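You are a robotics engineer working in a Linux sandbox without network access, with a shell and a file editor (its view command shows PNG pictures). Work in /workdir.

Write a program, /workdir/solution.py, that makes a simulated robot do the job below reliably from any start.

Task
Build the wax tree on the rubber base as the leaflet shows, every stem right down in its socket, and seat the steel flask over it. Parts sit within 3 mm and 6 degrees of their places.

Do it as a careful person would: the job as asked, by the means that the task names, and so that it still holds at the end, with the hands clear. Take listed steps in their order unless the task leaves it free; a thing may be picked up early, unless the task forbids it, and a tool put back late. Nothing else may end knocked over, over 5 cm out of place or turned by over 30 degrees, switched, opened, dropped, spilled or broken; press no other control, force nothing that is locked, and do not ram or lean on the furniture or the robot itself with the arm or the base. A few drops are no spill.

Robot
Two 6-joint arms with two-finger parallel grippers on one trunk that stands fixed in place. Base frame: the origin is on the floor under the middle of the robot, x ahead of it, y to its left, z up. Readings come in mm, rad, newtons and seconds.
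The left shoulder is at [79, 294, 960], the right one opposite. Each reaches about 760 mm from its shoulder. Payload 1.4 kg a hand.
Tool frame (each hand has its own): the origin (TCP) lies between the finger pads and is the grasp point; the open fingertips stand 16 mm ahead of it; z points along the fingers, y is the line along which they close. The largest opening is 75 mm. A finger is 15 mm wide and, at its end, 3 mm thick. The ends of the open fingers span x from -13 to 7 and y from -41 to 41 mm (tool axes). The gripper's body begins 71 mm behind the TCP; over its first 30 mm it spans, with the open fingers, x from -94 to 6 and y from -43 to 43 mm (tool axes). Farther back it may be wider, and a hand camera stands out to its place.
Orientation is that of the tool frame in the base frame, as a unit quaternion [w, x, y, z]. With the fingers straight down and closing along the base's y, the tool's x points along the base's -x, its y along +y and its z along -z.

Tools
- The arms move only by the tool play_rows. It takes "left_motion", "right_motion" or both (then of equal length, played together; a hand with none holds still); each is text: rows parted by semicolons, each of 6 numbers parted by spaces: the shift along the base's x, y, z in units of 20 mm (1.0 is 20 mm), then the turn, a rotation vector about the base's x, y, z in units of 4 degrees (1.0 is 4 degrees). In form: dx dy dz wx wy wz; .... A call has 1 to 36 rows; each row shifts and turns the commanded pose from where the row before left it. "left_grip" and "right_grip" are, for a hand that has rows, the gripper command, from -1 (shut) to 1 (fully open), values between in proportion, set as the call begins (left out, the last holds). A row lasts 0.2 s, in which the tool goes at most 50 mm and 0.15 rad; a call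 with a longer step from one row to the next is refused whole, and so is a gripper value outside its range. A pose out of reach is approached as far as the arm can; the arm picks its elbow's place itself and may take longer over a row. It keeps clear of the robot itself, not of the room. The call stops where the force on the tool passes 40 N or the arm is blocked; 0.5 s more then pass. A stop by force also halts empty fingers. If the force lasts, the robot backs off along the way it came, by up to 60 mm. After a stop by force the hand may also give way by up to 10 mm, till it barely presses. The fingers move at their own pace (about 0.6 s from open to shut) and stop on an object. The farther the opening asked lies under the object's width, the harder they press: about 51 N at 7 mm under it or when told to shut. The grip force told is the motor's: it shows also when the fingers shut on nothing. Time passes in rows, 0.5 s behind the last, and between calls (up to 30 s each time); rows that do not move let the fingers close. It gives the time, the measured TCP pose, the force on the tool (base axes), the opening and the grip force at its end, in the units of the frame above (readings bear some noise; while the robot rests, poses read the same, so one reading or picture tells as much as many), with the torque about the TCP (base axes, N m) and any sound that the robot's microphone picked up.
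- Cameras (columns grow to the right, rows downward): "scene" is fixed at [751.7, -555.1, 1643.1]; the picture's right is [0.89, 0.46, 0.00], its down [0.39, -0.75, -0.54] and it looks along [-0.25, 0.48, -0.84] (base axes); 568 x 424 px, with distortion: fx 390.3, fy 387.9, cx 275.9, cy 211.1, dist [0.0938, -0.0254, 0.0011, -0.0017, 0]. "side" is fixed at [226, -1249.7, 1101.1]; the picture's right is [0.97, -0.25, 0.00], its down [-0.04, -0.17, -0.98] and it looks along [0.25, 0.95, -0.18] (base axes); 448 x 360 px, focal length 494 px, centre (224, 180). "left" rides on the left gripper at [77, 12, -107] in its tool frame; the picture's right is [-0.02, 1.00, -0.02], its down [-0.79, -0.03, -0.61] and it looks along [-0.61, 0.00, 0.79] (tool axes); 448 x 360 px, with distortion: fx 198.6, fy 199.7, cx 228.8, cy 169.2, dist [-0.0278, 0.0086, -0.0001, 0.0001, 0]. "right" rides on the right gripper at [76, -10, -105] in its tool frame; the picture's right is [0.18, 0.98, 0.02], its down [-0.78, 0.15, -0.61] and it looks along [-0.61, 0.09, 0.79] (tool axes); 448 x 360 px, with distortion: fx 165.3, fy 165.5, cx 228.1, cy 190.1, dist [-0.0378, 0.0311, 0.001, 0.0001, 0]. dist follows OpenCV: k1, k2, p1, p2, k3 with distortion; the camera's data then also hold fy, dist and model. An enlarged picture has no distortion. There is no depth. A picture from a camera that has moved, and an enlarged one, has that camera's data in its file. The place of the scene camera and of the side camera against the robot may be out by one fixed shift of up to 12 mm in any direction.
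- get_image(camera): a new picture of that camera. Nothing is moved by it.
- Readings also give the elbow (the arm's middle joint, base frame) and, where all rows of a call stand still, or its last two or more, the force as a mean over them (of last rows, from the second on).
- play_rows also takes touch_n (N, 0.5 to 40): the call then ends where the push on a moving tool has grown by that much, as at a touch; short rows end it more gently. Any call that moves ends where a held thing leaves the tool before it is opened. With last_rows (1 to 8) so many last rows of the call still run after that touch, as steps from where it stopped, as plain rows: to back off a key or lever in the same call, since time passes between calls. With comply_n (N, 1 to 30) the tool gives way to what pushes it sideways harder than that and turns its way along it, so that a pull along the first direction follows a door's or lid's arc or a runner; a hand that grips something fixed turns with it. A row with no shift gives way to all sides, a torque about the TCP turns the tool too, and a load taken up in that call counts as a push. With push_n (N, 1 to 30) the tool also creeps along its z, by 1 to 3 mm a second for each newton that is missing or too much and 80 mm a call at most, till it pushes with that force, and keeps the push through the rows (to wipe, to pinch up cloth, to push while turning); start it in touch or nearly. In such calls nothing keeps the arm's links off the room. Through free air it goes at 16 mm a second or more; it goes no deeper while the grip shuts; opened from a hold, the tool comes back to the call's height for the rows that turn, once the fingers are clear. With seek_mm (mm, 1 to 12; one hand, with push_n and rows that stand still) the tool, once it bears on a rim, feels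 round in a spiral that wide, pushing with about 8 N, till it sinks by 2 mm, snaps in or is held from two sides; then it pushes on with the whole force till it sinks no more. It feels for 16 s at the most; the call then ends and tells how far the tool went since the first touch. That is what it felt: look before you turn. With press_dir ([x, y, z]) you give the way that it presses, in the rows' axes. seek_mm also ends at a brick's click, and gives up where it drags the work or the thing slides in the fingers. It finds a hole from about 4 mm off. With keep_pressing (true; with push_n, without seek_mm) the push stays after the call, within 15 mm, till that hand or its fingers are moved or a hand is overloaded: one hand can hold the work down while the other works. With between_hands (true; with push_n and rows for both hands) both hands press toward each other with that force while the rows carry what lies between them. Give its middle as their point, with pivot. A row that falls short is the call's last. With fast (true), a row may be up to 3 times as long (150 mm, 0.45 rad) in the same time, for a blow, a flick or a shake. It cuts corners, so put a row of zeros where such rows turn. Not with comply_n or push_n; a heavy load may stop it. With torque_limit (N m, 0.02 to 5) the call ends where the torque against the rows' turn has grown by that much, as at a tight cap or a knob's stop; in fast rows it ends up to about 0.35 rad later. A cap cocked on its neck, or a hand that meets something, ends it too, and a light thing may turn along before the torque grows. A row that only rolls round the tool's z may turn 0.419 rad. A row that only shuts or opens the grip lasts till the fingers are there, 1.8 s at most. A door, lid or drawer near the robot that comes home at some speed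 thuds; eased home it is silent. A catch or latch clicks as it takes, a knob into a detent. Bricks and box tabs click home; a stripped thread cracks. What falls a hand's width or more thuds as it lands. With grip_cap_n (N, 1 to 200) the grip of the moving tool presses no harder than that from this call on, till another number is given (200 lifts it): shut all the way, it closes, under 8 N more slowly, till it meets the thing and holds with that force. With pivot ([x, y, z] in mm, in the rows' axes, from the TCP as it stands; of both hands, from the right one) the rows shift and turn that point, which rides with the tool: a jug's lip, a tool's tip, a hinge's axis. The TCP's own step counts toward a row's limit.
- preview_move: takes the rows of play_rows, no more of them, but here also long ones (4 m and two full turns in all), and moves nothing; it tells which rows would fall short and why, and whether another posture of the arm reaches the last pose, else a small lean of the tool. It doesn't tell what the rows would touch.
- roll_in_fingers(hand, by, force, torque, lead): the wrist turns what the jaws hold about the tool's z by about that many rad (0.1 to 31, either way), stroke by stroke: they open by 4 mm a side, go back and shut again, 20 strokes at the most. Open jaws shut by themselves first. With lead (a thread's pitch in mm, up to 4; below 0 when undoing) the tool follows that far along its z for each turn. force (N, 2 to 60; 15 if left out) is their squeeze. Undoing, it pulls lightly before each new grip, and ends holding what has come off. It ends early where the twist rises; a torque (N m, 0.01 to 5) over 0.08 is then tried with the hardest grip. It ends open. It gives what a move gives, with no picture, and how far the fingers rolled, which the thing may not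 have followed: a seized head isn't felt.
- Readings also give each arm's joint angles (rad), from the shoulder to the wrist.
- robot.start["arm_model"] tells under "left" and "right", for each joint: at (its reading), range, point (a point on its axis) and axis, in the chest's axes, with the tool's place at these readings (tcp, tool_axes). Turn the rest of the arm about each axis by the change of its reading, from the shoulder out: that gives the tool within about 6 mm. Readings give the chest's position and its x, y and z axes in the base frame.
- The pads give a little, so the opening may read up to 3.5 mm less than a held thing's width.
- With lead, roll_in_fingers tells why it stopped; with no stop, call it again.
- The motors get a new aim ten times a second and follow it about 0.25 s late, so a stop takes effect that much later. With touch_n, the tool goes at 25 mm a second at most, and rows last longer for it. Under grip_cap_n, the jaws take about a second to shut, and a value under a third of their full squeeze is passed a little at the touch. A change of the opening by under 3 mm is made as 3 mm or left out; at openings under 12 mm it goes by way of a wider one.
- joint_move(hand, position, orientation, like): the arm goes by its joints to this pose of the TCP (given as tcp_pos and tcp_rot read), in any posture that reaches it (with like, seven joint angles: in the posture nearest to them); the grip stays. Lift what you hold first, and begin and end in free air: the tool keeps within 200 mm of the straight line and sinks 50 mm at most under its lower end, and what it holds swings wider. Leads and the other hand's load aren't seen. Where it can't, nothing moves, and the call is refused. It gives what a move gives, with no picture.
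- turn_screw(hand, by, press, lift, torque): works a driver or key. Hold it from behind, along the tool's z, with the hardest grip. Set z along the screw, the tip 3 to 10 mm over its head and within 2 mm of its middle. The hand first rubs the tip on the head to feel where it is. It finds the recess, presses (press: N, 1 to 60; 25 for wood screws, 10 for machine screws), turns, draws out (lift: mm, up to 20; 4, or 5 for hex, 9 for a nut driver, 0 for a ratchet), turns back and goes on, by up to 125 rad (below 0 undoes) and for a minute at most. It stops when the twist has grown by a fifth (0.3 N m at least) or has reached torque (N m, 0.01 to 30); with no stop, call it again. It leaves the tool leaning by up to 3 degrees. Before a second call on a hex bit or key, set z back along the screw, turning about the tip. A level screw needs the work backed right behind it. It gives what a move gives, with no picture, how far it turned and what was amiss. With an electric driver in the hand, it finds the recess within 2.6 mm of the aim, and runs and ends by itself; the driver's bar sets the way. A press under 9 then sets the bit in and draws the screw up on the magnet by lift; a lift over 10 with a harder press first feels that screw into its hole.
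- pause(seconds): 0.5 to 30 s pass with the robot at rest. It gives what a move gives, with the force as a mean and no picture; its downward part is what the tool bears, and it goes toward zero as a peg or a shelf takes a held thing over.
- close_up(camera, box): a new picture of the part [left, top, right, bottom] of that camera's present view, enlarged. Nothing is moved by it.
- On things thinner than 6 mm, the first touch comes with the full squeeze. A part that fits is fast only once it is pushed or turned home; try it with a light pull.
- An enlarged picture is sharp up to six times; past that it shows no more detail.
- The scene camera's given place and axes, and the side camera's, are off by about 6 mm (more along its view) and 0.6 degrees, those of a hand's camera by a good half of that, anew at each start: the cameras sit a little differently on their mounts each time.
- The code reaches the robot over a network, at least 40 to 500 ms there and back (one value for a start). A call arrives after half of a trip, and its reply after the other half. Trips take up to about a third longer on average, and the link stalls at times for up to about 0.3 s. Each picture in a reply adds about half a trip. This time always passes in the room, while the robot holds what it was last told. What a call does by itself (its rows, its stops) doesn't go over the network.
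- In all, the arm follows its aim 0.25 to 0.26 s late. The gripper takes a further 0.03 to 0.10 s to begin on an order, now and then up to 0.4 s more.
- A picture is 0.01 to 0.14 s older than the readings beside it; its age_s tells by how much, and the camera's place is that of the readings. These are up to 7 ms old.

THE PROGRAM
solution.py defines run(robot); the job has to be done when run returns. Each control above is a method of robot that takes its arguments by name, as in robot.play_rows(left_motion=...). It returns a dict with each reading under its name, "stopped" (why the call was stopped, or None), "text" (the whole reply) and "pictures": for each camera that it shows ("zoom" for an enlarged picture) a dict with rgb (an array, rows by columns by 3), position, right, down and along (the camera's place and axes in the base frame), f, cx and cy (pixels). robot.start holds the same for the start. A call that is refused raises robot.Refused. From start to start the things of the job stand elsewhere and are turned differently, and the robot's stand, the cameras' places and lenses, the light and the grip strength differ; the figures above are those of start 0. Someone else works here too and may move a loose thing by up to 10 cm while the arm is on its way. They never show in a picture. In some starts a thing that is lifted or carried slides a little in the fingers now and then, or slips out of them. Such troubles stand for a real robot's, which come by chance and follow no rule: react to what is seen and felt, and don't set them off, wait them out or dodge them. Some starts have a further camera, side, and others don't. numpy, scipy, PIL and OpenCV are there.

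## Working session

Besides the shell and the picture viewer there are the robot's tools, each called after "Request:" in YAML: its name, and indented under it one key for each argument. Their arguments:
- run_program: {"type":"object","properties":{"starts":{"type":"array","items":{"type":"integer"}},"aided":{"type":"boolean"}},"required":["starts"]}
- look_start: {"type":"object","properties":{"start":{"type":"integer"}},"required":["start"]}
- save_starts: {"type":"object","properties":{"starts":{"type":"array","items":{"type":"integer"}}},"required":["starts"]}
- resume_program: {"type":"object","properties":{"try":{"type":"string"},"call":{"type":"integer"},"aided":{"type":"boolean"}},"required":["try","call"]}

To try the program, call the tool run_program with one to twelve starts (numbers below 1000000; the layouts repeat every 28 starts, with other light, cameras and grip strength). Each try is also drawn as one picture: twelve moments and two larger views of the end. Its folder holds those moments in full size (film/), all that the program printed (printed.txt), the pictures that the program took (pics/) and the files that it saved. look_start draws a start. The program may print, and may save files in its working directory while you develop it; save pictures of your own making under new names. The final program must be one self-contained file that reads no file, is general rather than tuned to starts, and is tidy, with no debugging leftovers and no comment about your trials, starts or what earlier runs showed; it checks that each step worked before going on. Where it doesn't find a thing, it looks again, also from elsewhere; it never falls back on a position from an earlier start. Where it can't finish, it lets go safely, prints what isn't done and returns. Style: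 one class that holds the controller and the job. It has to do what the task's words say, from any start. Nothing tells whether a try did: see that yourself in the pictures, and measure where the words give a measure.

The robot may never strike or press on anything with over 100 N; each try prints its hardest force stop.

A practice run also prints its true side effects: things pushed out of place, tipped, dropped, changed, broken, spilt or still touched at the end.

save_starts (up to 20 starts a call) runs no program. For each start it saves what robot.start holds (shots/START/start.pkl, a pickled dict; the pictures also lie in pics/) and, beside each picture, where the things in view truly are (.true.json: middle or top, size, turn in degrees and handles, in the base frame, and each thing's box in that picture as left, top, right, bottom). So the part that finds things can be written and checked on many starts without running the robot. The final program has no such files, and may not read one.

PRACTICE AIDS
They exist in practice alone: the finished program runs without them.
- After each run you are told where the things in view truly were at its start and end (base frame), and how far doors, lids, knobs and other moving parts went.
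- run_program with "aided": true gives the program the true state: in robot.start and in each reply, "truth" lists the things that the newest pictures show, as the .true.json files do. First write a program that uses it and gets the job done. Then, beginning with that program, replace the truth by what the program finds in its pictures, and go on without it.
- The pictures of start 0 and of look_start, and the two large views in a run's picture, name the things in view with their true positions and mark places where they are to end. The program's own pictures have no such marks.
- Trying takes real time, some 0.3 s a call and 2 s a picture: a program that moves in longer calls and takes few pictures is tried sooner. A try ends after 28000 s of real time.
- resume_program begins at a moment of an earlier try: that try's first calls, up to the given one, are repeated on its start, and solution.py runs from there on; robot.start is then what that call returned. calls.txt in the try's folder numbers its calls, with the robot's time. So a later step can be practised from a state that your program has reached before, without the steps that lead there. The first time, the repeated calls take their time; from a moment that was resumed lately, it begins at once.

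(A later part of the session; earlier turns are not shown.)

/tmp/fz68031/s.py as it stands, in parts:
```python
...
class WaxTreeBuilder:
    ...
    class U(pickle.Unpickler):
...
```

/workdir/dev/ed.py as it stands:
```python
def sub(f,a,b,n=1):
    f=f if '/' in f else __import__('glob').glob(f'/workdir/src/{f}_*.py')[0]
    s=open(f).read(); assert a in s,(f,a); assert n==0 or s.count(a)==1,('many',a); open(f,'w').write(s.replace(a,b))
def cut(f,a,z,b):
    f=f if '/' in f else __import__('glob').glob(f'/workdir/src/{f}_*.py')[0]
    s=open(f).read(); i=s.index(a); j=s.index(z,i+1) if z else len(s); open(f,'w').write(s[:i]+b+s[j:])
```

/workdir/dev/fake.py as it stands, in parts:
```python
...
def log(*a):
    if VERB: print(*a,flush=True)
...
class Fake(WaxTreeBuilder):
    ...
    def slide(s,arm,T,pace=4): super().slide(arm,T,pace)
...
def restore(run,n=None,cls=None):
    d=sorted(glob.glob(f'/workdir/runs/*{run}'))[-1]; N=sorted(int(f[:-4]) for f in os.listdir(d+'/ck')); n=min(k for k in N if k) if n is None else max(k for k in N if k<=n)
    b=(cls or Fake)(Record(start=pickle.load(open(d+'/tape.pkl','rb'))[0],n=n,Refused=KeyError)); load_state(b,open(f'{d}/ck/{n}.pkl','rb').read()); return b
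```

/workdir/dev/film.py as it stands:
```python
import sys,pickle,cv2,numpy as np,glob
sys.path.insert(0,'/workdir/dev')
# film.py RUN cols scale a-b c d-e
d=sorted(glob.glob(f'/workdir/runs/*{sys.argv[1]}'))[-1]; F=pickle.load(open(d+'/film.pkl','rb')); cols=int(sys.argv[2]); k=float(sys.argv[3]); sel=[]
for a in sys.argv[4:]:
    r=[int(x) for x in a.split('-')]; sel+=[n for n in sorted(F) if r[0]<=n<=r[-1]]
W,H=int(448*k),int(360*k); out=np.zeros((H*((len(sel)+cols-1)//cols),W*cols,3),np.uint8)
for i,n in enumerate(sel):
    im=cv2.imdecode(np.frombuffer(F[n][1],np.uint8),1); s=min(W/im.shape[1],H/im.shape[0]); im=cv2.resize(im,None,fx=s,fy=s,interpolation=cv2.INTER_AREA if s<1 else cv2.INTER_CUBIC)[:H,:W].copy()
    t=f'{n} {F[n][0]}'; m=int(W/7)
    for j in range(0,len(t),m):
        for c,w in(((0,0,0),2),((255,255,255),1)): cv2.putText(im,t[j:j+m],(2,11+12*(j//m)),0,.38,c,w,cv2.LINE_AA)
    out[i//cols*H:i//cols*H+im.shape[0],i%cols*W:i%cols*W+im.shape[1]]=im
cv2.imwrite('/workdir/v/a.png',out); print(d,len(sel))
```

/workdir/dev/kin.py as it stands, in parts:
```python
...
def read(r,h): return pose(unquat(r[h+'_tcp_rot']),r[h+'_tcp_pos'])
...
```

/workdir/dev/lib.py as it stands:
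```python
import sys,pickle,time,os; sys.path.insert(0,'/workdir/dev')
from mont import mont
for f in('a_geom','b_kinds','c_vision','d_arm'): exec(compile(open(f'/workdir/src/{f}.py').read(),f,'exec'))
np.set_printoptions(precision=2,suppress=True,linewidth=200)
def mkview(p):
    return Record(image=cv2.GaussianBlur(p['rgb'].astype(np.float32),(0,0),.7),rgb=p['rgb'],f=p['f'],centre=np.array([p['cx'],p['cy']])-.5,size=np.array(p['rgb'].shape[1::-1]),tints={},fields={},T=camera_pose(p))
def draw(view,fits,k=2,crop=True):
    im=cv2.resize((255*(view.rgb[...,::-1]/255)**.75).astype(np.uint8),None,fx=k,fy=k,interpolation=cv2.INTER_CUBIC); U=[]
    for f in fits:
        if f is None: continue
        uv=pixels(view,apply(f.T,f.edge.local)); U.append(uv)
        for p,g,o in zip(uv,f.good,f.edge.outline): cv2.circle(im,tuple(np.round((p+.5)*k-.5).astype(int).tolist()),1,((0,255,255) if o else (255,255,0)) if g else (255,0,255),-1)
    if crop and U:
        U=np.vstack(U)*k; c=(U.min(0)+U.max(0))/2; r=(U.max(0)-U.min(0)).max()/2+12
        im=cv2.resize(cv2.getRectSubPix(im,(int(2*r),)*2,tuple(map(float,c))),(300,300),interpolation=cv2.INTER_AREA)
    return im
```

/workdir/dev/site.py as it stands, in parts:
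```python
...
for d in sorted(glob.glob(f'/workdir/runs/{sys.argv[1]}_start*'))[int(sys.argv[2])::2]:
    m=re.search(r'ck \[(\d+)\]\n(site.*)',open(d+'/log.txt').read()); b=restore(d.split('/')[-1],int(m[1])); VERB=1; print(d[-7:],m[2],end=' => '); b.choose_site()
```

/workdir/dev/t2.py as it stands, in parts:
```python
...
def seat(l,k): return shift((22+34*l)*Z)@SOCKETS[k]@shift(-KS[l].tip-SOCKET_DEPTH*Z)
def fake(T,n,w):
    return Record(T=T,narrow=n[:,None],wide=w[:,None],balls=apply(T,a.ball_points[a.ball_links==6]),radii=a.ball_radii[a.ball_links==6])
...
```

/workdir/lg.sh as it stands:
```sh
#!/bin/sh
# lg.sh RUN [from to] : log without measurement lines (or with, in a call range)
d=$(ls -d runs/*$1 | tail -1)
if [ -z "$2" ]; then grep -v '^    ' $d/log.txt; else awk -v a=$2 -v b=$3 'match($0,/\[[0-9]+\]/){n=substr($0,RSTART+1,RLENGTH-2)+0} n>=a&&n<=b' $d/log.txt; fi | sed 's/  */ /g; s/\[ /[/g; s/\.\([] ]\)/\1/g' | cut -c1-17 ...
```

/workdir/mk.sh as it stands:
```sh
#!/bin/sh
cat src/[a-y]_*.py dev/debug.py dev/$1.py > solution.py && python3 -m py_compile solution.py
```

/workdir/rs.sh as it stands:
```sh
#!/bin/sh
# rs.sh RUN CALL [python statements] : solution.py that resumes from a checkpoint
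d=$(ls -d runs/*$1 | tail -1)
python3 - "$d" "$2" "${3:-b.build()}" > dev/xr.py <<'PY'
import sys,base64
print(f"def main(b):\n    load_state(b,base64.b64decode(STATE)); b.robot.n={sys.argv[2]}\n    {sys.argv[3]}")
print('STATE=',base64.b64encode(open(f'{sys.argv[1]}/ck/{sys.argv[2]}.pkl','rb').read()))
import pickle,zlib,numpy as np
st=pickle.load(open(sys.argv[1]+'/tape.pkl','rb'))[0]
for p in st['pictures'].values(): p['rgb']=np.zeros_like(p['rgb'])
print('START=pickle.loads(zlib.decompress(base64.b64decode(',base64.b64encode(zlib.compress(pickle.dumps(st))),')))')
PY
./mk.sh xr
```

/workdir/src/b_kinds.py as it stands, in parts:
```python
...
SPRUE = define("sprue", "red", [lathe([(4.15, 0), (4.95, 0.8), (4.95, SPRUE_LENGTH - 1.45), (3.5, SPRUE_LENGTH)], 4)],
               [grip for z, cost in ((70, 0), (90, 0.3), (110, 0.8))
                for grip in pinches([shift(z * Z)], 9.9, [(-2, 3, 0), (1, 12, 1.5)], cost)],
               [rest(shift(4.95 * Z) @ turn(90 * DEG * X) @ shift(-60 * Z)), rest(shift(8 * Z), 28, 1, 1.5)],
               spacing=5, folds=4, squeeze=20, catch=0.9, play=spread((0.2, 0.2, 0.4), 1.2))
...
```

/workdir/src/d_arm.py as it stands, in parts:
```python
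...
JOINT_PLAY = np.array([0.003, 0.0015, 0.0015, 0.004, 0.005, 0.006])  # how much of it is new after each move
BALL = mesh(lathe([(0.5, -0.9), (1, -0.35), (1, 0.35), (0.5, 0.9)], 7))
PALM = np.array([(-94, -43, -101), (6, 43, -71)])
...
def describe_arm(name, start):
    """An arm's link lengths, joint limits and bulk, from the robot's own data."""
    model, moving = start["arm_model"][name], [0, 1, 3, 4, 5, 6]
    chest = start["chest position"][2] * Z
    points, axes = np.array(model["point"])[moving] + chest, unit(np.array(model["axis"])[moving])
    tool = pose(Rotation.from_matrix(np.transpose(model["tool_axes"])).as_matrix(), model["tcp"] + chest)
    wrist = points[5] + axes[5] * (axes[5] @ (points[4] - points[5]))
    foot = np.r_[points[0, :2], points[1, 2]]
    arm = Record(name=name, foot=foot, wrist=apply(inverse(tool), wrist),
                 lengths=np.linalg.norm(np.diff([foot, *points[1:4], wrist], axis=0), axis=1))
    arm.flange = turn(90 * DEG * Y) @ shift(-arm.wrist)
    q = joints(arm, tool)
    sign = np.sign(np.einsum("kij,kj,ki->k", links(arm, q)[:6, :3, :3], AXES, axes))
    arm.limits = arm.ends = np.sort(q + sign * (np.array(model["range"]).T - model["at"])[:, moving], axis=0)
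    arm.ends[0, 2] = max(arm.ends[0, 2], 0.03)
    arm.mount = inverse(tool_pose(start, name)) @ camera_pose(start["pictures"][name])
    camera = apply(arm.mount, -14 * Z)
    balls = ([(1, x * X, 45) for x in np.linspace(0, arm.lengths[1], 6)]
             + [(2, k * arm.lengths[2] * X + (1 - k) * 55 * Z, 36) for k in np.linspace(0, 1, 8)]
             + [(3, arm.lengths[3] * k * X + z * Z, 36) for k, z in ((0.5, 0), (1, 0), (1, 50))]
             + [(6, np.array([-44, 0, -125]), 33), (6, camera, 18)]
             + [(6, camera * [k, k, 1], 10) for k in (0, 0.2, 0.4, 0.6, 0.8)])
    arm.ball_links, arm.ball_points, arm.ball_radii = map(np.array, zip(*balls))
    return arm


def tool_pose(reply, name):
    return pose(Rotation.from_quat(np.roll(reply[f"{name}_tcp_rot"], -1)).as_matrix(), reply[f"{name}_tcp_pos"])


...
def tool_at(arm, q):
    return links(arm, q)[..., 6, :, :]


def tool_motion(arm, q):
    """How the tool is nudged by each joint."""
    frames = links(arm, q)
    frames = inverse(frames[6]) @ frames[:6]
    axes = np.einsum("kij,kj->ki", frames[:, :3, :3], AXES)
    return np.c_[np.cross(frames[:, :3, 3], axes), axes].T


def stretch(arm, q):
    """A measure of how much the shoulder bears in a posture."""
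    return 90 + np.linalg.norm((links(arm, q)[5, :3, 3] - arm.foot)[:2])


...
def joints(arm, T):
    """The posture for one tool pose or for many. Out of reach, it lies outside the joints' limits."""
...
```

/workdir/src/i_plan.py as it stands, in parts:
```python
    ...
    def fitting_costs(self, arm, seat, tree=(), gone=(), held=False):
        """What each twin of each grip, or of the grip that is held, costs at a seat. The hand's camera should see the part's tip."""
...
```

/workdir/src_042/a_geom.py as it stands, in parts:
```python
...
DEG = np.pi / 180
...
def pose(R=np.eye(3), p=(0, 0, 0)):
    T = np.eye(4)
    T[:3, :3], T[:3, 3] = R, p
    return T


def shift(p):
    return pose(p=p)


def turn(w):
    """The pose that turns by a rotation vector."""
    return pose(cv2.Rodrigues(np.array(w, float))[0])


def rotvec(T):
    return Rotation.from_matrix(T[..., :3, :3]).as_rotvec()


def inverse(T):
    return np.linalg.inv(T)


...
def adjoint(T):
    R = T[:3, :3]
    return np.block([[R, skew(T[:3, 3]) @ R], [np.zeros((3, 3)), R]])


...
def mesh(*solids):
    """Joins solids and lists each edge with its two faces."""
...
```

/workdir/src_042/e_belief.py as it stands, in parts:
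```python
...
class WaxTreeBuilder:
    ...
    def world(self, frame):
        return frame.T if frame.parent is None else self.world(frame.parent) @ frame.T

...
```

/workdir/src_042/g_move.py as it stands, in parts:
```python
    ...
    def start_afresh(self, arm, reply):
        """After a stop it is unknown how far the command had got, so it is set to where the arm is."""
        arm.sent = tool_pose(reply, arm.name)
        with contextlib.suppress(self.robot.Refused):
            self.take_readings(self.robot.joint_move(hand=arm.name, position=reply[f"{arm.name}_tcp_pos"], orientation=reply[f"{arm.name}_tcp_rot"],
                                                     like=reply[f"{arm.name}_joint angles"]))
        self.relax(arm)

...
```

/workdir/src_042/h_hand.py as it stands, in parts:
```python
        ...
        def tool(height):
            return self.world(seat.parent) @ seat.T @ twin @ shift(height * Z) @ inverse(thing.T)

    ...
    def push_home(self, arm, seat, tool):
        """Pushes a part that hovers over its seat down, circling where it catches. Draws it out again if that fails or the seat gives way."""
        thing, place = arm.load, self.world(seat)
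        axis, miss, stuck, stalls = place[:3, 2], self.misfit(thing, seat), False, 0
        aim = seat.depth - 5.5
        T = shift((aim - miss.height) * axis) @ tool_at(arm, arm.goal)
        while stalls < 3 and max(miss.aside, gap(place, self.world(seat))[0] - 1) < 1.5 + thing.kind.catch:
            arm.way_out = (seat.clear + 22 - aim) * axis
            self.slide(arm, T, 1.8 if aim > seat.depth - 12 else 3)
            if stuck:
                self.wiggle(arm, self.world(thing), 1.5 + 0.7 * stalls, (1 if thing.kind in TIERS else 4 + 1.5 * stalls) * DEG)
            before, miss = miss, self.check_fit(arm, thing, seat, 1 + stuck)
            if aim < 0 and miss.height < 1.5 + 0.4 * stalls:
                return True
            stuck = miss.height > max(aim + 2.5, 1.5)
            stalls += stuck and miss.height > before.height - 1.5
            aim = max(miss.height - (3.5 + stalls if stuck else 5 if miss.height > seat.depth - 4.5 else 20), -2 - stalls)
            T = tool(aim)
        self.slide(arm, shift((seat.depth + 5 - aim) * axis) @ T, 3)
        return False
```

View /workdir/v/a.png

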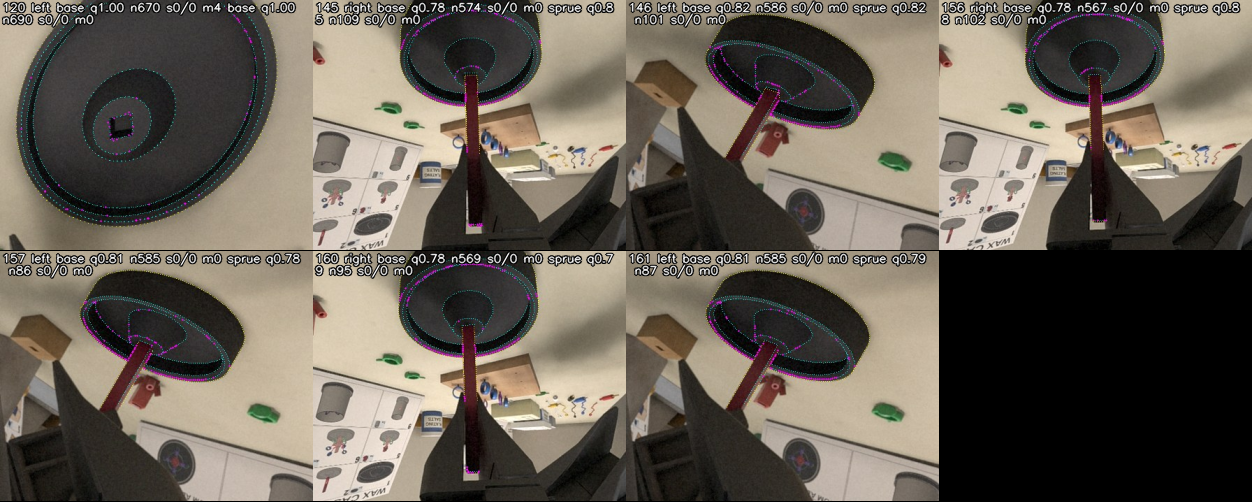

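```bash
cd /workdir && export OMP_NUM_THREADS=1 OPENBLAS_NUM_THREADS=1; cat > dev/ins.py <<'EOF'
import sys,re,glob,numpy as np,collections
R=collections.defaultdict(list)
for d in sorted(sum([glob.glob(f'/workdir/runs/{a}*') for a in sys.argv[1].split(',')],[])):
    cur=None
    for l in [l for l in open(d+'/log.txt') if not l.startswith('    ')]+['  ck']:
        if l.startswith('INSERT'): cur=l.split()[1]; F=[]
        elif l.startswith('  fit') and cur: F.append(int(re.findall(r'\d+',l)[0]))
        elif (l.startswith('  ck') or l.startswith('TROUBLE')) and cur:
            R[cur].append((int((np.diff(F)==4).sum()),d.split('start')[-1],F[0] if F else 0)); cur=None
for k,v in R.items():
    print(k,'wiggles',sorted(collections.Counter(x[0] for x in v).items()),[x for x in v if x[0]>3])
EOF
python3 dev/ins.py 037,038,042; cat > /tmp/t3.py <<'EOF'
exec(open('/workdir/dev/fake.py').read())
for run in ('042_start79','042_start77','042_start82'):
  st,T=pickle.load(open(f'/workdir/runs/{run}/tape.pkl','rb'))
  for name in ('right','left'):
    arm=describe_arm(name,st); sent=tool_pose(st,name); D=[];W=[];Q=[]
    for n,k,r in T:
        if n=='joint_move' or isinstance(r,str): break
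        if n=='play_rows' and name+'_motion' in k:
            for row in k[name+'_motion'].split(';'):
                v=np.array(row.split(),float); sent=pose((turn(v[3:]*4*DEG)@sent)[:3,:3],sent[:3,3]+20*v[:3])
            Tt=tool_pose(r,name); q=joints(arm,Tt); J=tool_motion(arm,q)
            w=np.r_[np.array(r[name+'_ft_force'])@Tt[:3,:3],1000*np.array(r[name+'_wrist_torque'])@Tt[:3,:3]]
            D.append(q-joints(arm,sent)); W.append(J.T@w/1000); Q.append(q)
    D,W,Q=map(np.array,(D,W,Q)); m=np.abs(np.diff(Q,axis=0)).max(1)<0.05; dD,dW=np.diff(D,axis=0)[m],np.diff(W,axis=0)[m]
    print(run,name,m.sum(),'K',((dD*dW).sum(0)/(dD*dD).sum(0)).round(1),'corr',((dD*dW).sum(0)/np.sqrt((dD*dD).sum(0)*(dW*dW).sum(0))).round(2))
EOF
python3 /tmp/t3.py
```

```text
sprue wiggles [(0, 4), (1, 11), (2, 5), (3, 5), (5, 2), (6, 2), (7, 2), (10, 3), (11, 1), (15, 2), (21, 1), (34, 1), (36, 1)] [(10, '47', 184), (10, '48', 195), (5, '60', 164), (11, '61', 205), (21, '62', 155), (7, '67', 146), (15, '64', 155), (6, '64', 265), (6, '72', 161), (10, '76', 123), (7, '77', 151), (5, '78', 178), (36, '79', 140), (34, '79', 352), (15, '79', 563)]
hub wiggles [(0, 67), (1, 13), (2, 1), (3, 2), (7, 2), (26, 1), (34, 1)] [(7, '68', 169), (7, '68', 963), (34, '69', 209), (26, '69', 664)]
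signet wiggles [(0, 113), (1, 10), (2, 2), (3, 2), (5, 1)] [(5, '78', 577)]
wide wiggles [(0, 108), (1, 5), (2, 2), (3, 1)] []
solitaire wiggles [(0, 93), (1, 7), (2, 2)] []
flask wiggles [(0, 9), (1, 17), (2, 1)] []
042_start79 right 300 K [41.2 25.  47.5 -9.6 -4.9  4.9] corr [ 0.4   0.39  0.76 -0.4  -0.29  0.65]
042_start79 left 152 K [ 18.9 -13.4  41.4 -14.7  -0.9   0.6] corr [ 0.15 -0.26  0.53 -0.24 -0.04  0.05]
042_start77 right 109 K [28.  13.4 40.9 -4.1 -3.1  0.4] corr [ 0.26  0.22  0.62 -0.13 -0.18  0.04]
042_start77 left 140 K [  6.2  -2.7  34.  -16.5   1.1   1.7] corr [ 0.07 -0.06  0.57 -0.36  0.05  0.17]
042_start82 right 69 K [20.  27.9 66.3 -6.4 -1.8  2.2] corr [ 0.27  0.41  0.75 -0.22 -0.12  0.26]
042_start82 left 138 K [25.4  9.1 22.5 -0.7  2.9 -1.6] corr [ 0.23  0.12  0.29 -0.02  0.11 -0.13]
```

```bash
cd /workdir && export OMP_NUM_THREADS=1 OPENBLAS_NUM_THREADS=1; cat > /tmp/t3.py <<'EOF'
exec(open('/workdir/dev/fake.py').read())
A=[];Bv=[]
for d in sorted(glob.glob('/workdir/runs/042_start*')):
    st,T=pickle.load(open(d+'/tape.pkl','rb')); L=open(d+'/log.txt').read(); i=L.index('INSERT flask'); name=L[i:].split()[2]
    import re
    fits=[int(x) for x in re.findall(r'  fit \[(\d+)\]',L[i:])][:5]; n0=int(re.findall(r'ck \[(\d+)\]',L[:i])[-1]); b=restore(d.split('/')[-1],n0); arm=[a for a in b.arms if a.name==name][0]
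    if not arm.load: continue
    com=arm.load.T@shift(75*Z); sent=tool_pose(st,name); D={};Q={}
    for j,(n,k,r) in enumerate(T,1):
        if isinstance(r,str): continue
        if n=='joint_move' and k['hand']==name: sent=pose(Rotation.from_quat(np.roll(k['orientation'],-1)).as_matrix(),k['position'])
        if n=='play_rows' and name+'_motion' in k:
            for row in k[name+'_motion'].split(';'):
                v=np.array(row.split(),float); sent=pose((turn(v[3:]*4*DEG)@sent)[:3,:3],sent[:3,3]+20*v[:3])
            Q[j]=joints(arm,tool_pose(r,name)); D[j]=Q[j]-joints(arm,sent)
    free=np.median([D[j] for j in D if j<n0-10],axis=0); J=[j for j in D if n0<j<fits[-1]]
    tau=np.mean([(adjoint(inverse(com))@tool_motion(arm,Q[j]))[:3].T@(-6*(tool_at(arm,Q[j])@com)[2,:3])/1000 for j in J],0); dd=np.mean([D[j] for j in J],0)-free
    print(d[-7:],'fric',(1000*arm.friction).round(),'tau',tau.round(2),'D',(1000*dd).round(),'free',(1000*free).round()); A.append(tau);Bv.append(dd)
A,Bv=np.array(A),np.array(Bv); print((A*A).sum(0)/(A*Bv).sum(0))
EOF
python3 /tmp/t3.py
```

```text
start64 fric [ 3. 12. 10.  6.  5.  5.] tau [-0.    2.7   2.08  0.62  0.05  0.14] D [-4. 24. 27. 45. 13. 15.] free [ 1. -8. -1. -1. -4.  2.]
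start70 fric [ 5. 13. 13. 12.  7.  5.] tau [-0.    2.31  2.24  0.75 -0.08  0.19] D [-6. 32. 16. 67.  3. 11.] free [ 1. -8. -2.  3. -1.  1.]
start71 fric [ 5. 11. 10.  6.  8.  8.] tau [ 0.    1.99  2.11  0.62 -0.13  0.17] D [-5. 21. 27. 69. -4.  4.] free [-0. -9. -2.  3.  2. -1.]
start72 fric [ 5. 15. 13.  8.  8.  5.] tau [ 0.    2.58  2.19  0.7  -0.16  0.19] D [-4. 32.  8. 76. -8. 15.] free [ -1. -14.  -1.   4.  -1.  -6.]
start75 fric [ 7. 12. 11.  8.  8.  9.] tau [ 0.    2.86  2.24  0.74 -0.01 -0.18] D [ -6.  34.  21.  69.   7. -21.] free [  1. -10.  -2.   5.  -0.   3.]
start76 fric [ 5. 11. 10.  7.  6.  7.] tau [-0.    2.81  2.16  0.66  0.13 -0.16] D [ -2.  25.  29.  61.  21. -27.] free [-1. -8. -4.  5. -0. -0.]
start77 fric [ 7. 15. 11.  7. 10.  7.] tau [ 0.    2.57  2.36  0.86 -0.15  0.2 ] D [  5.  26.  24.  87. -21.  33.] free [-0. -8. -2.  5. -1.  2.]
start78 fric [ 7. 12.  9.  6.  7.  9.] tau [-0.    1.74  1.86  0.37 -0.33 -0.15] D [ -8.  20.  14.  42. -16. -18.] free [-0. -7. -1.  2.  0.  0.]
start79 fric [ 5. 10. 11.  8.  6.  9.] tau [-0.    3.27  2.31  0.83  0.1  -0.18] D [-4. 42.  9. 97. 18. -3.] free [-1. -9. -8. 14.  1.  5.]
start82 fric [ 5. 15. 11.  9.  9.  6.] tau [ 0.    2.42  2.21  0.71 -0.14  0.19] D [  4.  28.  20.  59. -23.  26.] free [ -1. -10.   1.   2.  -1.   0.]
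start83 fric [ 3. 10. 10.  8.  7.  5.] tau [-0.    2.45  2.22  0.72 -0.01  0.18] D [-5. 31. 17. 67.  7. 16.] free [ 1. -9.  0.  3. -1.  1.]
start84 fric [ 5. 11.  9.  7.  8.  9.] tau [ 0.    2.69  2.19  0.7  -0.15  0.18] D [  5.  22.   5.  74. -12.  33.] free [  3. -12.   1.   5.  -3.   3.]
[  0.    90.18 121.6   10.2   12.62   9.39]
```

```bash
cd /workdir && export OMP_NUM_THREADS=1 OPENBLAS_NUM_THREADS=1; cat > /tmp/e3.py <<'EOF'
exec(open('/workdir/dev/ed.py').read())
sub('d','''BALL = mesh(''','''STIFFNESS = np.array([80, 80, 80, 10, 10, 10]) * 1000  # N mm for each rad that a joint is off its aim
BALL = mesh(''')
sub('d','''def stretch(arm, q):''','''def pressing(arm, T, point, force):
    """Where to aim so that a tool that is held up at T presses on a point with a force. A soft arm does not press the way it is aimed."""
    q = joints(arm, T)
    return tool_at(arm, q + force @ (adjoint(shift(-point) @ T) @ tool_motion(arm, q))[:3] / STIFFNESS)


def stretch(arm, q):''')
sub('h','''            T = tool(aim)
        self.slide(arm, shift((seat.depth + 5 - aim) * axis) @ T, 3)''','''            T = tool(aim)
            if stuck and thing.kind is SPRUE:  # on rubber, only a straight push gets it past the mouth
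                T, place = pressing(arm, tool(miss.height - 1), self.world(thing)[:3, 3], -(2.5 + stalls) * axis), self.world(seat)
        self.slide(arm, tool(seat.depth + 5), 3)''')
EOF
python3 /tmp/e3.py; cat > /tmp/t4.py <<'EOF'
exec(open('/workdir/dev/fake.py').read())
import re
for d in sorted(glob.glob('/workdir/runs/042_start*')):
    L=open(d+'/log.txt').read(); i=L.index('INSERT sprue'); n0=int(re.findall(r'ck \[(\d+)\]',L[:i])[-1]); b=restore(d.split('/')[-1],n0)
    arm=[a for a in b.arms if a.load][0]; seat=arm.load.bound_for; tw=SPRUE.twins[b.fitting_costs(arm,seat,held=True).argmin()]
    P=b.world(seat)@tw@shift(14*Z); T=P@inverse(arm.load.T); U=pressing(arm,T,P[:3,3],-2.5*Z)@arm.load.T
    F=[int(x) for x in re.findall(r'  fit \[(\d+)\]',L[i:L.index('  ck',i)])]
    print(d[-7:],n0,'pitch',round(np.arcsin(-T[2,2])/DEG),(U-P)[:3,3].round(1),(rotvec(U@inverse(P))/DEG).round(1),'wiggles',(np.diff(F)==4).sum())
EOF
python3 /tmp/t4.py
```

```text
start64 151 pitch 70 [-6.1 -7.5 -8.8] [-1.5  1.2  0. ] wiggles 15
start70 146 pitch 61 [-9.2 -9.  -8.5] [-1.7  1.7  0. ] wiggles 3
start71 175 pitch 80 [-3.8 -3.5 -5.1] [-0.7  0.7  0. ] wiggles 1
start72 157 pitch 70 [-7.2 -6.7 -8.3] [-1.3  1.4  0. ] wiggles 6
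start75 176 pitch 20 [-13.7 -12.  -20.8] [-2.8  3.4 -0.3] wiggles 3
start76 119 pitch 51 [-11.5 -11.6 -13.6] [-2.3  2.2  0. ] wiggles 10
start77 147 pitch 61 [-8.8 -9.7 -9.9] [-1.8  1.7  0. ] wiggles 7
start78 173 pitch 50 [ -8.7 -12.8 -15.4] [-2.6  1.8  0.3] wiggles 5
start79 135 pitch 49 [-11.7 -11.7 -15.5] [-2.3  2.3 -0.2] wiggles 36
start82 155 pitch 70 [-6.7 -6.6 -7.6] [-1.3  1.3  0. ] wiggles 2
start83 193 pitch 69 [-6.3 -7.7 -7.7] [-1.4  1.2  0. ] wiggles 1
start84 148 pitch 59 [ -9.8  -9.6 -11. ] [-1.8  1.9  0. ] wiggles 1
```

```bash
cd /workdir && ./rs.sh 042_start79 135 "b.next_step()"
```

```text
(no output)
```

Request:
resume_program:
  try: "042_start79"
  call: 135

```text
start 79: the program ran to its end; ended at 482 s after 139 calls; force stops 0; side effects: tree trunk is still touched; picture: runs/043_start79/film.png
truly, at the start (base frame, mm): rubber sprue base middle [426.0, -1.0, 747.0], turned 150.0 degrees; square wax sprue middle [467.0, -95.0, 805.0], turned 3.0 degrees; wax sprue hub middle [433.0, -342.0, 753.0], turned -168.0 degrees; signet ring pattern middle [294.0, 45.0, 740.0], turned 13.0 degrees; signet ring pattern middle [600.0, 168.0, 740.0], turned 15.0 degrees; signet ring pattern middle [589.0, 101.0, 740.0], turned 75.0 degrees; signet ring pattern middle [407.0, 419.0, 740.0], turned 47.0 degrees; wax sprue hub middle [407.0, -198.0, 753.0], turned 60.0 degrees; wide band pattern middle [486.0, 343.0, 761.0], turned -112.0 degrees; wide band pattern middle [539.0, 212.0, 761.0], turned -31.0 degrees; wide band pattern middle [487.0, 255.0, 761.0], turned -129.0 degrees; wide band pattern middle [487.0, 211.0, 761.0], turned 38.0 degrees; wax sprue hub middle [559.0, -2.0, 753.0], turned -142.0 degrees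; solitaire pattern middle [538.0, 344.0, 762.0], turned 41.0 degrees; solitaire pattern middle [538.0, 300.0, 762.0], turned -99.0 degrees; solitaire pattern middle [539.0, 256.0, 762.0], turned -110.0 degrees
truly, at the end (base frame, mm): rubber sprue base middle [376.0, 1.0, 747.0], turned 148.0 degrees; square wax sprue middle [377.0, 3.0, 824.0], turned 58.0 degrees; wax sprue hub middle [433.0, -342.0, 753.0], turned -168.0 degrees; signet ring pattern middle [294.0, 45.0, 740.0], turned 13.0 degrees; signet ring pattern middle [600.0, 168.0, 740.0], turned 15.0 degrees; signet ring pattern middle [589.0, 101.0, 740.0], turned 75.0 degrees; signet ring pattern middle [407.0, 419.0, 740.0], turned 47.0 degrees; wax sprue hub middle [407.0, -198.0, 753.0], turned 60.0 degrees; wide band pattern middle [486.0, 343.0, 761.0], turned -112.0 degrees; wide band pattern middle [539.0, 212.0, 761.0], turned -31.0 degrees; wide band pattern middle [487.0, 255.0, 761.0], turned -129.0 degrees; wide band pattern middle [487.0, 211.0, 761.0], turned 38.0 degrees; wax sprue hub middle [559.0, -2.0, 753.0], turned -142.0 degrees; solitaire pattern middle [538.0, 344.0, 762.0], turned 41.0 degrees; solitaire pattern middle [538.0, 300.0, 762.0], turned -99.0 degrees; solitaire pattern middle [539.0, 256.0, 762.0], turned -110.0 degrees
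RuntimeError: the sprue does not go in
seated 0 calls 274 time 312 wait 292
```

```bash
cd /workdir && d=$(ls -d runs/0* | tail -1); echo $d; ./lg.sh ${d#runs/} | tail -32; ./rs.sh 042_start64 151 "b.next_step()"
```

```text
runs/043_start79
 fit [190] [-1.4 -2.2 3.3] [-0.2 2.6 -1.1] F [-2 -2 1] lag [-11 -4.9 -3.8]
 fit [194] [1.3 -1.5 19.7] [-0.2 -0.5 0.2] F [1 -1 1] lag [-1.5 0.3 -1 ]
 fit [197] [1.4 -0.5 18.2] [0 -0.1 0.1] F [0 -1 -0] lag [-0.9 -0.2 0.4]
 fit [200] [-0.2 -0.2 16.4] [-0.1 0.1 0.1] F [1 -0 0] lag [1.2 0 1.1]
 fit [203] [1.2 0.3 14.8] [-0.2 -0.3 0.1] F [-0 0 3] lag [-2.3 0.6 -1.6]
 fit [207] [-0.2 -0.1 5.6] [0.1 1.8 0 ] F [-2 -1 -1] lag [-7.9 -1.4 -1.4]
 fit [211] [0.7 0.2 18.1] [0.3 0.2 -0.2] F [1 0 1] lag [-0.4 0.5 0.2]
 fit [214] [0.3 0.6 14 ] [0.5 0.5 0.1] F [-1 0 2] lag [-2.4 0.9 -2.6]
 fit [218] [-0.5 -0.1 5.5] [-0.1 2.2 0 ] F [-2 -1 0] lag [-8.2 -1 -1.4]
 fit [222] [0.4 -0.2 17.6] [0.2 0.3 0.3] F [2 -1 0] lag [0.3 0.3 0.4]
 fit [225] [0.5 -0.2 14.6] [0.4 0.5 0.4] F [-1 -2 4] lag [-2.2 0.5 -2.8]
 fit [229] [-0.4 0.1 5.1] [0.2 2.1 0.3] F [-2 -2 0] lag [-6.8 -1 -1 ]
 fit [233] [0.7 0.1 17.5] [0.1 -0 0.2] F [-2 0 -0] lag [0.1 0.7 0.5]
 fit [236] [1.3 0.1 14.8] [0.3 -0.1 0.5] F [0 -1 3] lag [-2.8 0.6 -2.6]
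 fit [240] [-0.3 0.1 7.1] [0 2 0] F [-2 -1 -0] lag [-8.8 -1.1 -1.2]
 fit [244] [0.5 0.2 19.3] [0.4 0.2 0.1] F [-0 0 1] lag [-1.2 0.3 -0.7]
 fit [247] [1.2 0.6 14.7] [0.5 0 0.3] F [-1 -2 4] lag [-4.1 0.8 -3.8]
 fit [251] [-0.2 0.1 5 ] [0.1 2.1 0.5] F [-3 -1 0] lag [-7.3 -0.9 -1.1]
 fit [255] [1.1 -0.2 20.8] [0.5 0.3 -0.3] F [1 0 0] lag [-2.1 0 -0.4]
 fit [258] [0.8 0.4 14.2] [0.6 0.3 -0.5] F [-3 -2 4] lag [-4.2 0.9 -3.4]
 fit [262] [0.2 0.2 5.5] [0.4 1.7 -0.1] F [-0 -1 1] lag [-7.1 -1.1 -0.5]
 fit [266] [0.6 -0.6 18.3] [0.1 0.2 -0.3] F [1 -0 -0] lag [-0.9 -0.4 0.5]
 fit [269] [1 -0.3 14 ] [0 -0 -0.2] F [-1 -2 4] lag [-3.4 0.1 -2 ]
 fit [273] [0.3 0.3 5.5] [0.4 2 0.8] F [-2 -1 1] lag [-7.1 -0.8 -0.9]
Traceback (most recent call last):
 File "solution.py", line 2443, in run
 File "solution.py", line 2452, in main
 File "solution.py", line 2299, in next_step
 File "solution.py", line 2261, in deliver
 File "solution.py", line 1833, in insert
RuntimeError: the sprue does not go in
```

Request:
resume_program:
  try: "042_start64"
  call: 151

```text
start 64: the program ran to its end; ended at 307 s after 34 calls; force stops 0; side effects: none; picture: runs/044_start64/film.png
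truly, at the start (base frame, mm): rubber sprue base middle [391.0, -162.0, 761.0], turned -24.0 degrees; square wax sprue middle [432.0, -362.0, 818.0], turned 134.0 degrees; wax sprue hub middle [487.0, -442.0, 767.0], turned -97.0 degrees; signet ring pattern middle [339.0, -18.0, 753.0], turned 113.0 degrees; signet ring pattern middle [462.0, 227.0, 753.0], turned -98.0 degrees; signet ring pattern middle [305.0, 143.0, 753.0], turned 40.0 degrees; signet ring pattern middle [603.0, 168.0, 753.0], turned -82.0 degrees; wax sprue hub middle [277.0, -277.0, 767.0], turned -90.0 degrees; wide band pattern middle [505.0, 115.0, 775.0], turned -140.0 degrees; wide band pattern middle [543.0, -22.0, 775.0], turned 26.0 degrees; wide band pattern middle [496.0, 28.0, 775.0], turned 130.0 degrees; wide band pattern middle [552.0, 66.0, 775.0], turned 10.0 degrees; wax sprue hub middle [535.0, -138.0, 767.0], turned 45.0 degrees; solitaire pattern middle [557.0, 110.0, 775.0], turned -66.0 degrees; solitaire pattern middle [491.0, -16.0, 775.0], turned 74.0 degrees; solitaire pattern middle [548.0, 22.0, 775.0], turned 96.0 degrees
truly, at the end (base frame, mm): rubber sprue base middle [352.0, 63.0, 761.0], turned -40.0 degrees; square wax sprue middle [352.0, 63.0, 816.0], turned -130.0 degrees; wax sprue hub middle [487.0, -442.0, 767.0], turned -97.0 degrees; signet ring pattern middle [339.0, -18.0, 753.0], turned 113.0 degrees; signet ring pattern middle [462.0, 227.0, 753.0], turned -98.0 degrees; signet ring pattern middle [305.0, 143.0, 753.0], turned 40.0 degrees; signet ring pattern middle [603.0, 168.0, 753.0], turned -82.0 degrees; wax sprue hub middle [277.0, -277.0, 767.0], turned -90.0 degrees; wide band pattern middle [505.0, 115.0, 775.0], turned -140.0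 degrees; wide band pattern middle [543.0, -22.0, 775.0], turned 26.0 degrees; wide band pattern middle [496.0, 28.0, 775.0], turned 130.0 degrees; wide band pattern middle [552.0, 66.0, 775.0], turned 10.0 degrees; wax sprue hub middle [535.0, -138.0, 767.0], turned 45.0 degrees; solitaire pattern middle [557.0, 110.0, 775.0], turned -66.0 degrees; solitaire pattern middle [491.0, -16.0, 775.0], turned 74.0 degrees; solitaire pattern middle [548.0, 22.0, 775.0], turned 96.0 degrees
seated 1 calls 185 time 73 wait 68
```

```bash
cd /workdir && d=$(ls -d runs/0* | tail -1); echo $d; ./lg.sh ${d#runs/} | tail -32; ./lg.sh 042_start64 225 262 | grep -v "^ \["
```

```text
runs/044_start64
 direct 1.0 passing inf relay inf
INSERT sprue right [0 -0 1]
 fit [155] [-2.5 -4.6 37.6] [-0.2 0.9 -0.8] F [0 -1 1] lag [-2.2 -1.8 0 ]
 fit [158] [2 -0.4 17.2] [0 0.1 0 ] F [-1 0 1] lag [-0.1 1.9 0.5]
 fit [161] [0.9 0.4 17.7] [0.2 -0.2 -0.1] F [-0 0 -0] lag [0.2 0.6 0.1]
 fit [164] [0.3 1.3 17 ] [0.2 0.1 -0.3] F [1 1 1] lag [1.3 0.4 0.5]
 fit [167] [-0.5 -1.1 19.6] [-0.2 0.1 -0.5] F [1 -0 1] lag [-1.3 -0.4 -1.3]
 fit [170] [0.3 -0.2 18.4] [0.1 0.1 0 ] F [0 1 -0] lag [-0.5 0.4 -0.3]
 fit [173] [0.3 -0.1 14.5] [0.3 0.1 -0.1] F [0 0 3] lag [-2 0.4 -4.1]
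 fit [177] [0.3 0.5 10.1] [0.8 -0.2 -0.7] F [0 -0 1] lag [-7.6 -0.3 -3.2]
 fit [180] [-0.1 0.1 1.1] [0.1 0 -0.5] F [-0 0 0] lag [-1.1 -0.1 -3 ]
 fit [185] [-0.1 -0 1.3] [-0.1 0 -0.5] F [1 2 -0] lag [2.4 0.1 2.3]
 fit [227] [0.4 0 20.1] [-0.1 -0 -0.2] F [-0 -0 0] lag [-0.6 0.4 -1.4]
 fit [230] [0.3 -0.4 14.3] [-0.1 -0.1 -0.6] F [0 -1 2] lag [-2.4 0.3 -4.8]
 fit [234] [-0.7 -0.9 15.1] [0.1 0 -0.5] F [0 2 2] lag [-2.4 -0.6 -3.5]
 fit [238] [-0.1 0.2 14 ] [0.2 -0.1 -1 ] F [0 1 2] lag [-1.3 -0.2 -3.2]
 fit [242] [-0.1 0.3 9.3] [0.1 0.2 -0.3] F [1 2 -1] lag [-1.2 -0.7 -0.8]
 fit [245] [0.5 -0 -0.9] [-0 -0.5 1.6] F [0 0 4] lag [-1.5 -0.2 -2.7]
 fit [250] [-0.5 -0.5 -0.2] [-0.2 0.7 3.4] F [1 2 0] lag [1.9 0.7 1.6]
TROUBLE [250] the sprue sits badly
 ck [250]
costs [3] [3]
PICK sprue [349 58 817] right 9.9 [-0.5 0 -0.9 33 0 63.6] pitch 60
 dock [255] 0 [2.2 -0 -33.7] [1 0 0] F [2 1 -1]
 dock [258] 0.0 [-0.7 -0.1 0.7] [1 -0 0] F [-1 -2 -0]
 closed 9.3 22.6
 in hand [-0.8 -0 0.5 0.4 -2 0.9]
 ck [262]
 direct 1.8 passing inf relay inf
INSERT sprue right [0 -0 1]
```

```bash
cd /workdir && python3 - <<'EOF'
exec(open('/workdir/dev/ed.py').read())
sub('h','''            T = tool(aim)
            if stuck and thing.kind is SPRUE:  # on rubber, only a straight push gets it past the mouth
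                T, place = pressing(arm, tool(miss.height - 1), self.world(thing)[:3, 3], -(2.5 + stalls) * axis), self.world(seat)
''','''            T = tool(aim)
            if thing.kind is SPRUE:  # the bare base may slide, and only a straight push gets past its rubber lip
                T = pressing(arm, tool(miss.height - 2), self.world(thing)[:3, 3], -(1.2 + stalls) * axis) if stuck else T
                place = self.world(seat)
''')
EOF
./rs.sh 042_start79 135 "b.next_step()"
```

```text
(no output)
```

Request:
resume_program:
  try: "042_start79"
  call: 135

```text
start 79: the program ran to its end; ended at 275 s after 26 calls; force stops 0; side effects: none; picture: runs/045_start79/film.png
truly, at the start (base frame, mm): rubber sprue base middle [426.0, -1.0, 747.0], turned 150.0 degrees; square wax sprue middle [467.0, -95.0, 805.0], turned 3.0 degrees; wax sprue hub middle [433.0, -342.0, 753.0], turned -168.0 degrees; signet ring pattern middle [294.0, 45.0, 740.0], turned 13.0 degrees; signet ring pattern middle [600.0, 168.0, 740.0], turned 15.0 degrees; signet ring pattern middle [589.0, 101.0, 740.0], turned 75.0 degrees; signet ring pattern middle [407.0, 419.0, 740.0], turned 47.0 degrees; wax sprue hub middle [407.0, -198.0, 753.0], turned 60.0 degrees; wide band pattern middle [486.0, 343.0, 761.0], turned -112.0 degrees; wide band pattern middle [539.0, 212.0, 761.0], turned -31.0 degrees; wide band pattern middle [487.0, 255.0, 761.0], turned -129.0 degrees; wide band pattern middle [487.0, 211.0, 761.0], turned 38.0 degrees; wax sprue hub middle [559.0, -2.0, 753.0], turned -142.0 degrees; solitaire pattern middle [538.0, 344.0, 762.0], turned 41.0 degrees; solitaire pattern middle [538.0, 300.0, 762.0], turned -99.0 degrees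; solitaire pattern middle [539.0, 256.0, 762.0], turned -110.0 degrees
truly, at the end (base frame, mm): rubber sprue base middle [445.0, 69.0, 747.0], turned 151.0 degrees; square wax sprue middle [446.0, 69.0, 803.0], turned 60.0 degrees; wax sprue hub middle [433.0, -342.0, 753.0], turned -168.0 degrees; signet ring pattern middle [294.0, 45.0, 740.0], turned 13.0 degrees; signet ring pattern middle [600.0, 168.0, 740.0], turned 15.0 degrees; signet ring pattern middle [589.0, 101.0, 740.0], turned 75.0 degrees; signet ring pattern middle [407.0, 419.0, 740.0], turned 47.0 degrees; wax sprue hub middle [407.0, -198.0, 753.0], turned 60.0 degrees; wide band pattern middle [486.0, 343.0, 761.0], turned -112.0 degrees; wide band pattern middle [539.0, 212.0, 761.0], turned -31.0 degrees; wide band pattern middle [487.0, 255.0, 761.0], turned -129.0 degrees; wide band pattern middle [487.0, 211.0, 761.0], turned 38.0 degrees; wax sprue hub middle [559.0, -2.0, 753.0], turned -142.0 degrees; solitaire pattern middle [538.0, 344.0, 762.0], turned 41.0 degrees; solitaire pattern middle [538.0, 300.0, 762.0], turned -99.0 degrees; solitaire pattern middle [539.0, 256.0, 762.0], turned -110.0 degrees
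seated 1 calls 161 time 51 wait 48
```

```bash
cd /workdir && d=$(ls -d runs/0* | tail -1); echo $d; ./lg.sh ${d#runs/} | tail -32; ./rs.sh 042_start84 495 "b.troubled=False; b.next_step(); b.next_step()"
```

```text
runs/045_start79
 direct 3.3 passing inf relay inf
INSERT sprue right [0 -0 1]
 fit [140] [-1.4 -0.6 35.7] [-0.1 -0.1 -0.2] F [-0 0 0] lag [2.7 -0.3 1.8]
 fit [143] [-0.5 -1.6 18.2] [0.2 -0.5 -0 ] F [0 -0 1] lag [0.3 -1.9 -0.5]
 fit [146] [-0.7 -0.3 16.3] [-0.1 0.1 -0.1] F [2 2 1] lag [1.4 -0.2 1.1]
 fit [149] [0.7 -0.5 14.7] [-0.3 -0.4 -0.1] F [-1 -1 3] lag [-2 -0.2 -1.5]
 fit [153] [-0.1 0.2 9.4] [-0.1 0.9 0.6] F [-1 -1 0] lag [-4.6 -0.5 -1.6]
 fit [156] [-0.2 -0 0.3] [-0.2 0.3 -0 ] F [-2 0 6] lag [-1.7 0.3 -1.8]
 fit [161] [0.1 0.1 0.9] [0 0.1 -0.3] F [2 2 -1] lag [1.9 0.4 0.8]
```

Request:
resume_program:
  try: "042_start84"
  call: 495

```text
start 84: the program ran to its end; ended at 872 s after 40 calls; force stops 0; side effects: tree signet0 is still touched; picture: runs/046_start84/film.png
truly, at the start (base frame, mm): rubber sprue base middle [458.0, 19.0, 743.0], turned -106.0 degrees; square wax sprue middle [542.0, -74.0, 801.0], turned 93.0 degrees; wax sprue hub middle [531.0, -158.0, 749.0], turned 113.0 degrees; signet ring pattern middle [249.0, 382.0, 736.0], turned 129.0 degrees; signet ring pattern middle [417.0, 430.0, 737.0], turned 3.0 degrees; signet ring pattern middle [333.0, 99.0, 736.0], turned 76.0 degrees; signet ring pattern middle [341.0, -24.0, 736.0], turned -8.0 degrees; wax sprue hub middle [341.0, -138.0, 749.0], turned -5.0 degrees; wide band pattern middle [297.0, 285.0, 757.0], turned -68.0 degrees; wide band pattern middle [309.0, 243.0, 757.0], turned 44.0 degrees; wide band pattern middle [321.0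, 201.0, 757.0], turned 176.0 degrees; wide band pattern middle [333.0, 158.0, 757.0], turned -156.0 degrees; wax sprue hub middle [457.0, -334.0, 749.0], turned 121.0 degrees; solitaire pattern middle [347.0, 299.0, 757.0], turned 48.0 degrees; solitaire pattern middle [359.0, 257.0, 757.0], turned 117.0 degrees; solitaire pattern middle [371.0, 215.0, 757.0], turned -77.0 degrees
truly, at the end (base frame, mm): rubber sprue base middle [407.0, 32.0, 743.0], turned -136.0 degrees; square wax sprue middle [407.0, 32.0, 799.0], turned 134.0 degrees; wax sprue hub middle [407.0, 31.0, 771.0], turned 133.0 degrees; signet ring pattern middle [271.0, 375.0, 777.0], turned 66.0 degrees; signet ring pattern middle [423.0, 15.0, 776.0], turned 133.0 degrees; signet ring pattern middle [391.0, 15.0, 776.0], turned -137.0 degrees; signet ring pattern middle [423.0, 47.0, 776.0], turned -137.0 degrees; wax sprue hub middle [341.0, -138.0, 749.0], turned -5.0 degrees; wide band pattern middle [297.0, 285.0, 757.0], turned -68.0 degrees; wide band pattern middle [309.0, 243.0, 757.0], turned 44.0 degrees; wide band pattern middle [321.0, 201.0, 757.0], turned 176.0 degrees; wide band pattern middle [333.0, 158.0, 757.0], turned -156.0 degrees; wax sprue hub middle [457.0, -334.0, 749.0], turned 121.0 degrees; solitaire pattern middle [347.0, 299.0, 757.0], turned 48.0 degrees; solitaire pattern middle [359.0, 257.0, 757.0], turned 117.0 degrees; solitaire pattern middle [371.0, 215.0, 757.0], turned -77.0 degrees
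seated 5 calls 535 time 65 wait 52
```

```bash
cd /workdir && d=$(ls -d runs/0* | tail -1); echo $d; ./lg.sh ${d#runs/} | tail -32;  export OMP_NUM_THREADS=1 OPENBLAS_NUM_THREADS=1; python3 dev/film.py 042_start77 3 0.9 787-788 790-791 804-805
```

```text
runs/046_start84
costs [1000] [1000]
DRAW signet ring [236 386 735] left 0.0 [0.1 0.9 -0.5 2.5 0.5 16.9] pitch 65 [58 -16 0]
 turn 3.88 0 3.88 1.76
 dock [503] 0 [-4.2 1.6 -33.7] [0 -2 1] F [-1 0 -1]
 dock [506] 9 [-0.1 -0.2 -0.5] [0 0 -0] F [-0 -0 0]
 dock [509] 0 [0.6 -1.8 -2.1] [-2 -7 3] F [0 -0 6]
 drawn [2 0.4 0.7] [-2 -0 -0]
SEARCH signet ring
 bearings left 2 3
costs [16] [16]
PICK signet ring [255 380 746] left 3.0 [-0.9 0 0.5 -15.8 0 21 ] pitch 54
 turn 3.61 0 3.61 1.2
 dock [525] 0 [0.4 1.6 -34.5] [-0 -0 -0] F [-0 -0 1]
 dock [528] 0.0 [-2.3 -2.2 -2.5] [0 1 -0] F [-0 -1 1]
 dock [531] 0.0 [0.7 0.5 1.2] [-0 -1 1] F [-0 -2 1]
 closed 2.0 29.6
 in hand [2.7 -0.2 1.8 -1.8 -0.6 1.2]
/workdir/runs/042_start77 6
```

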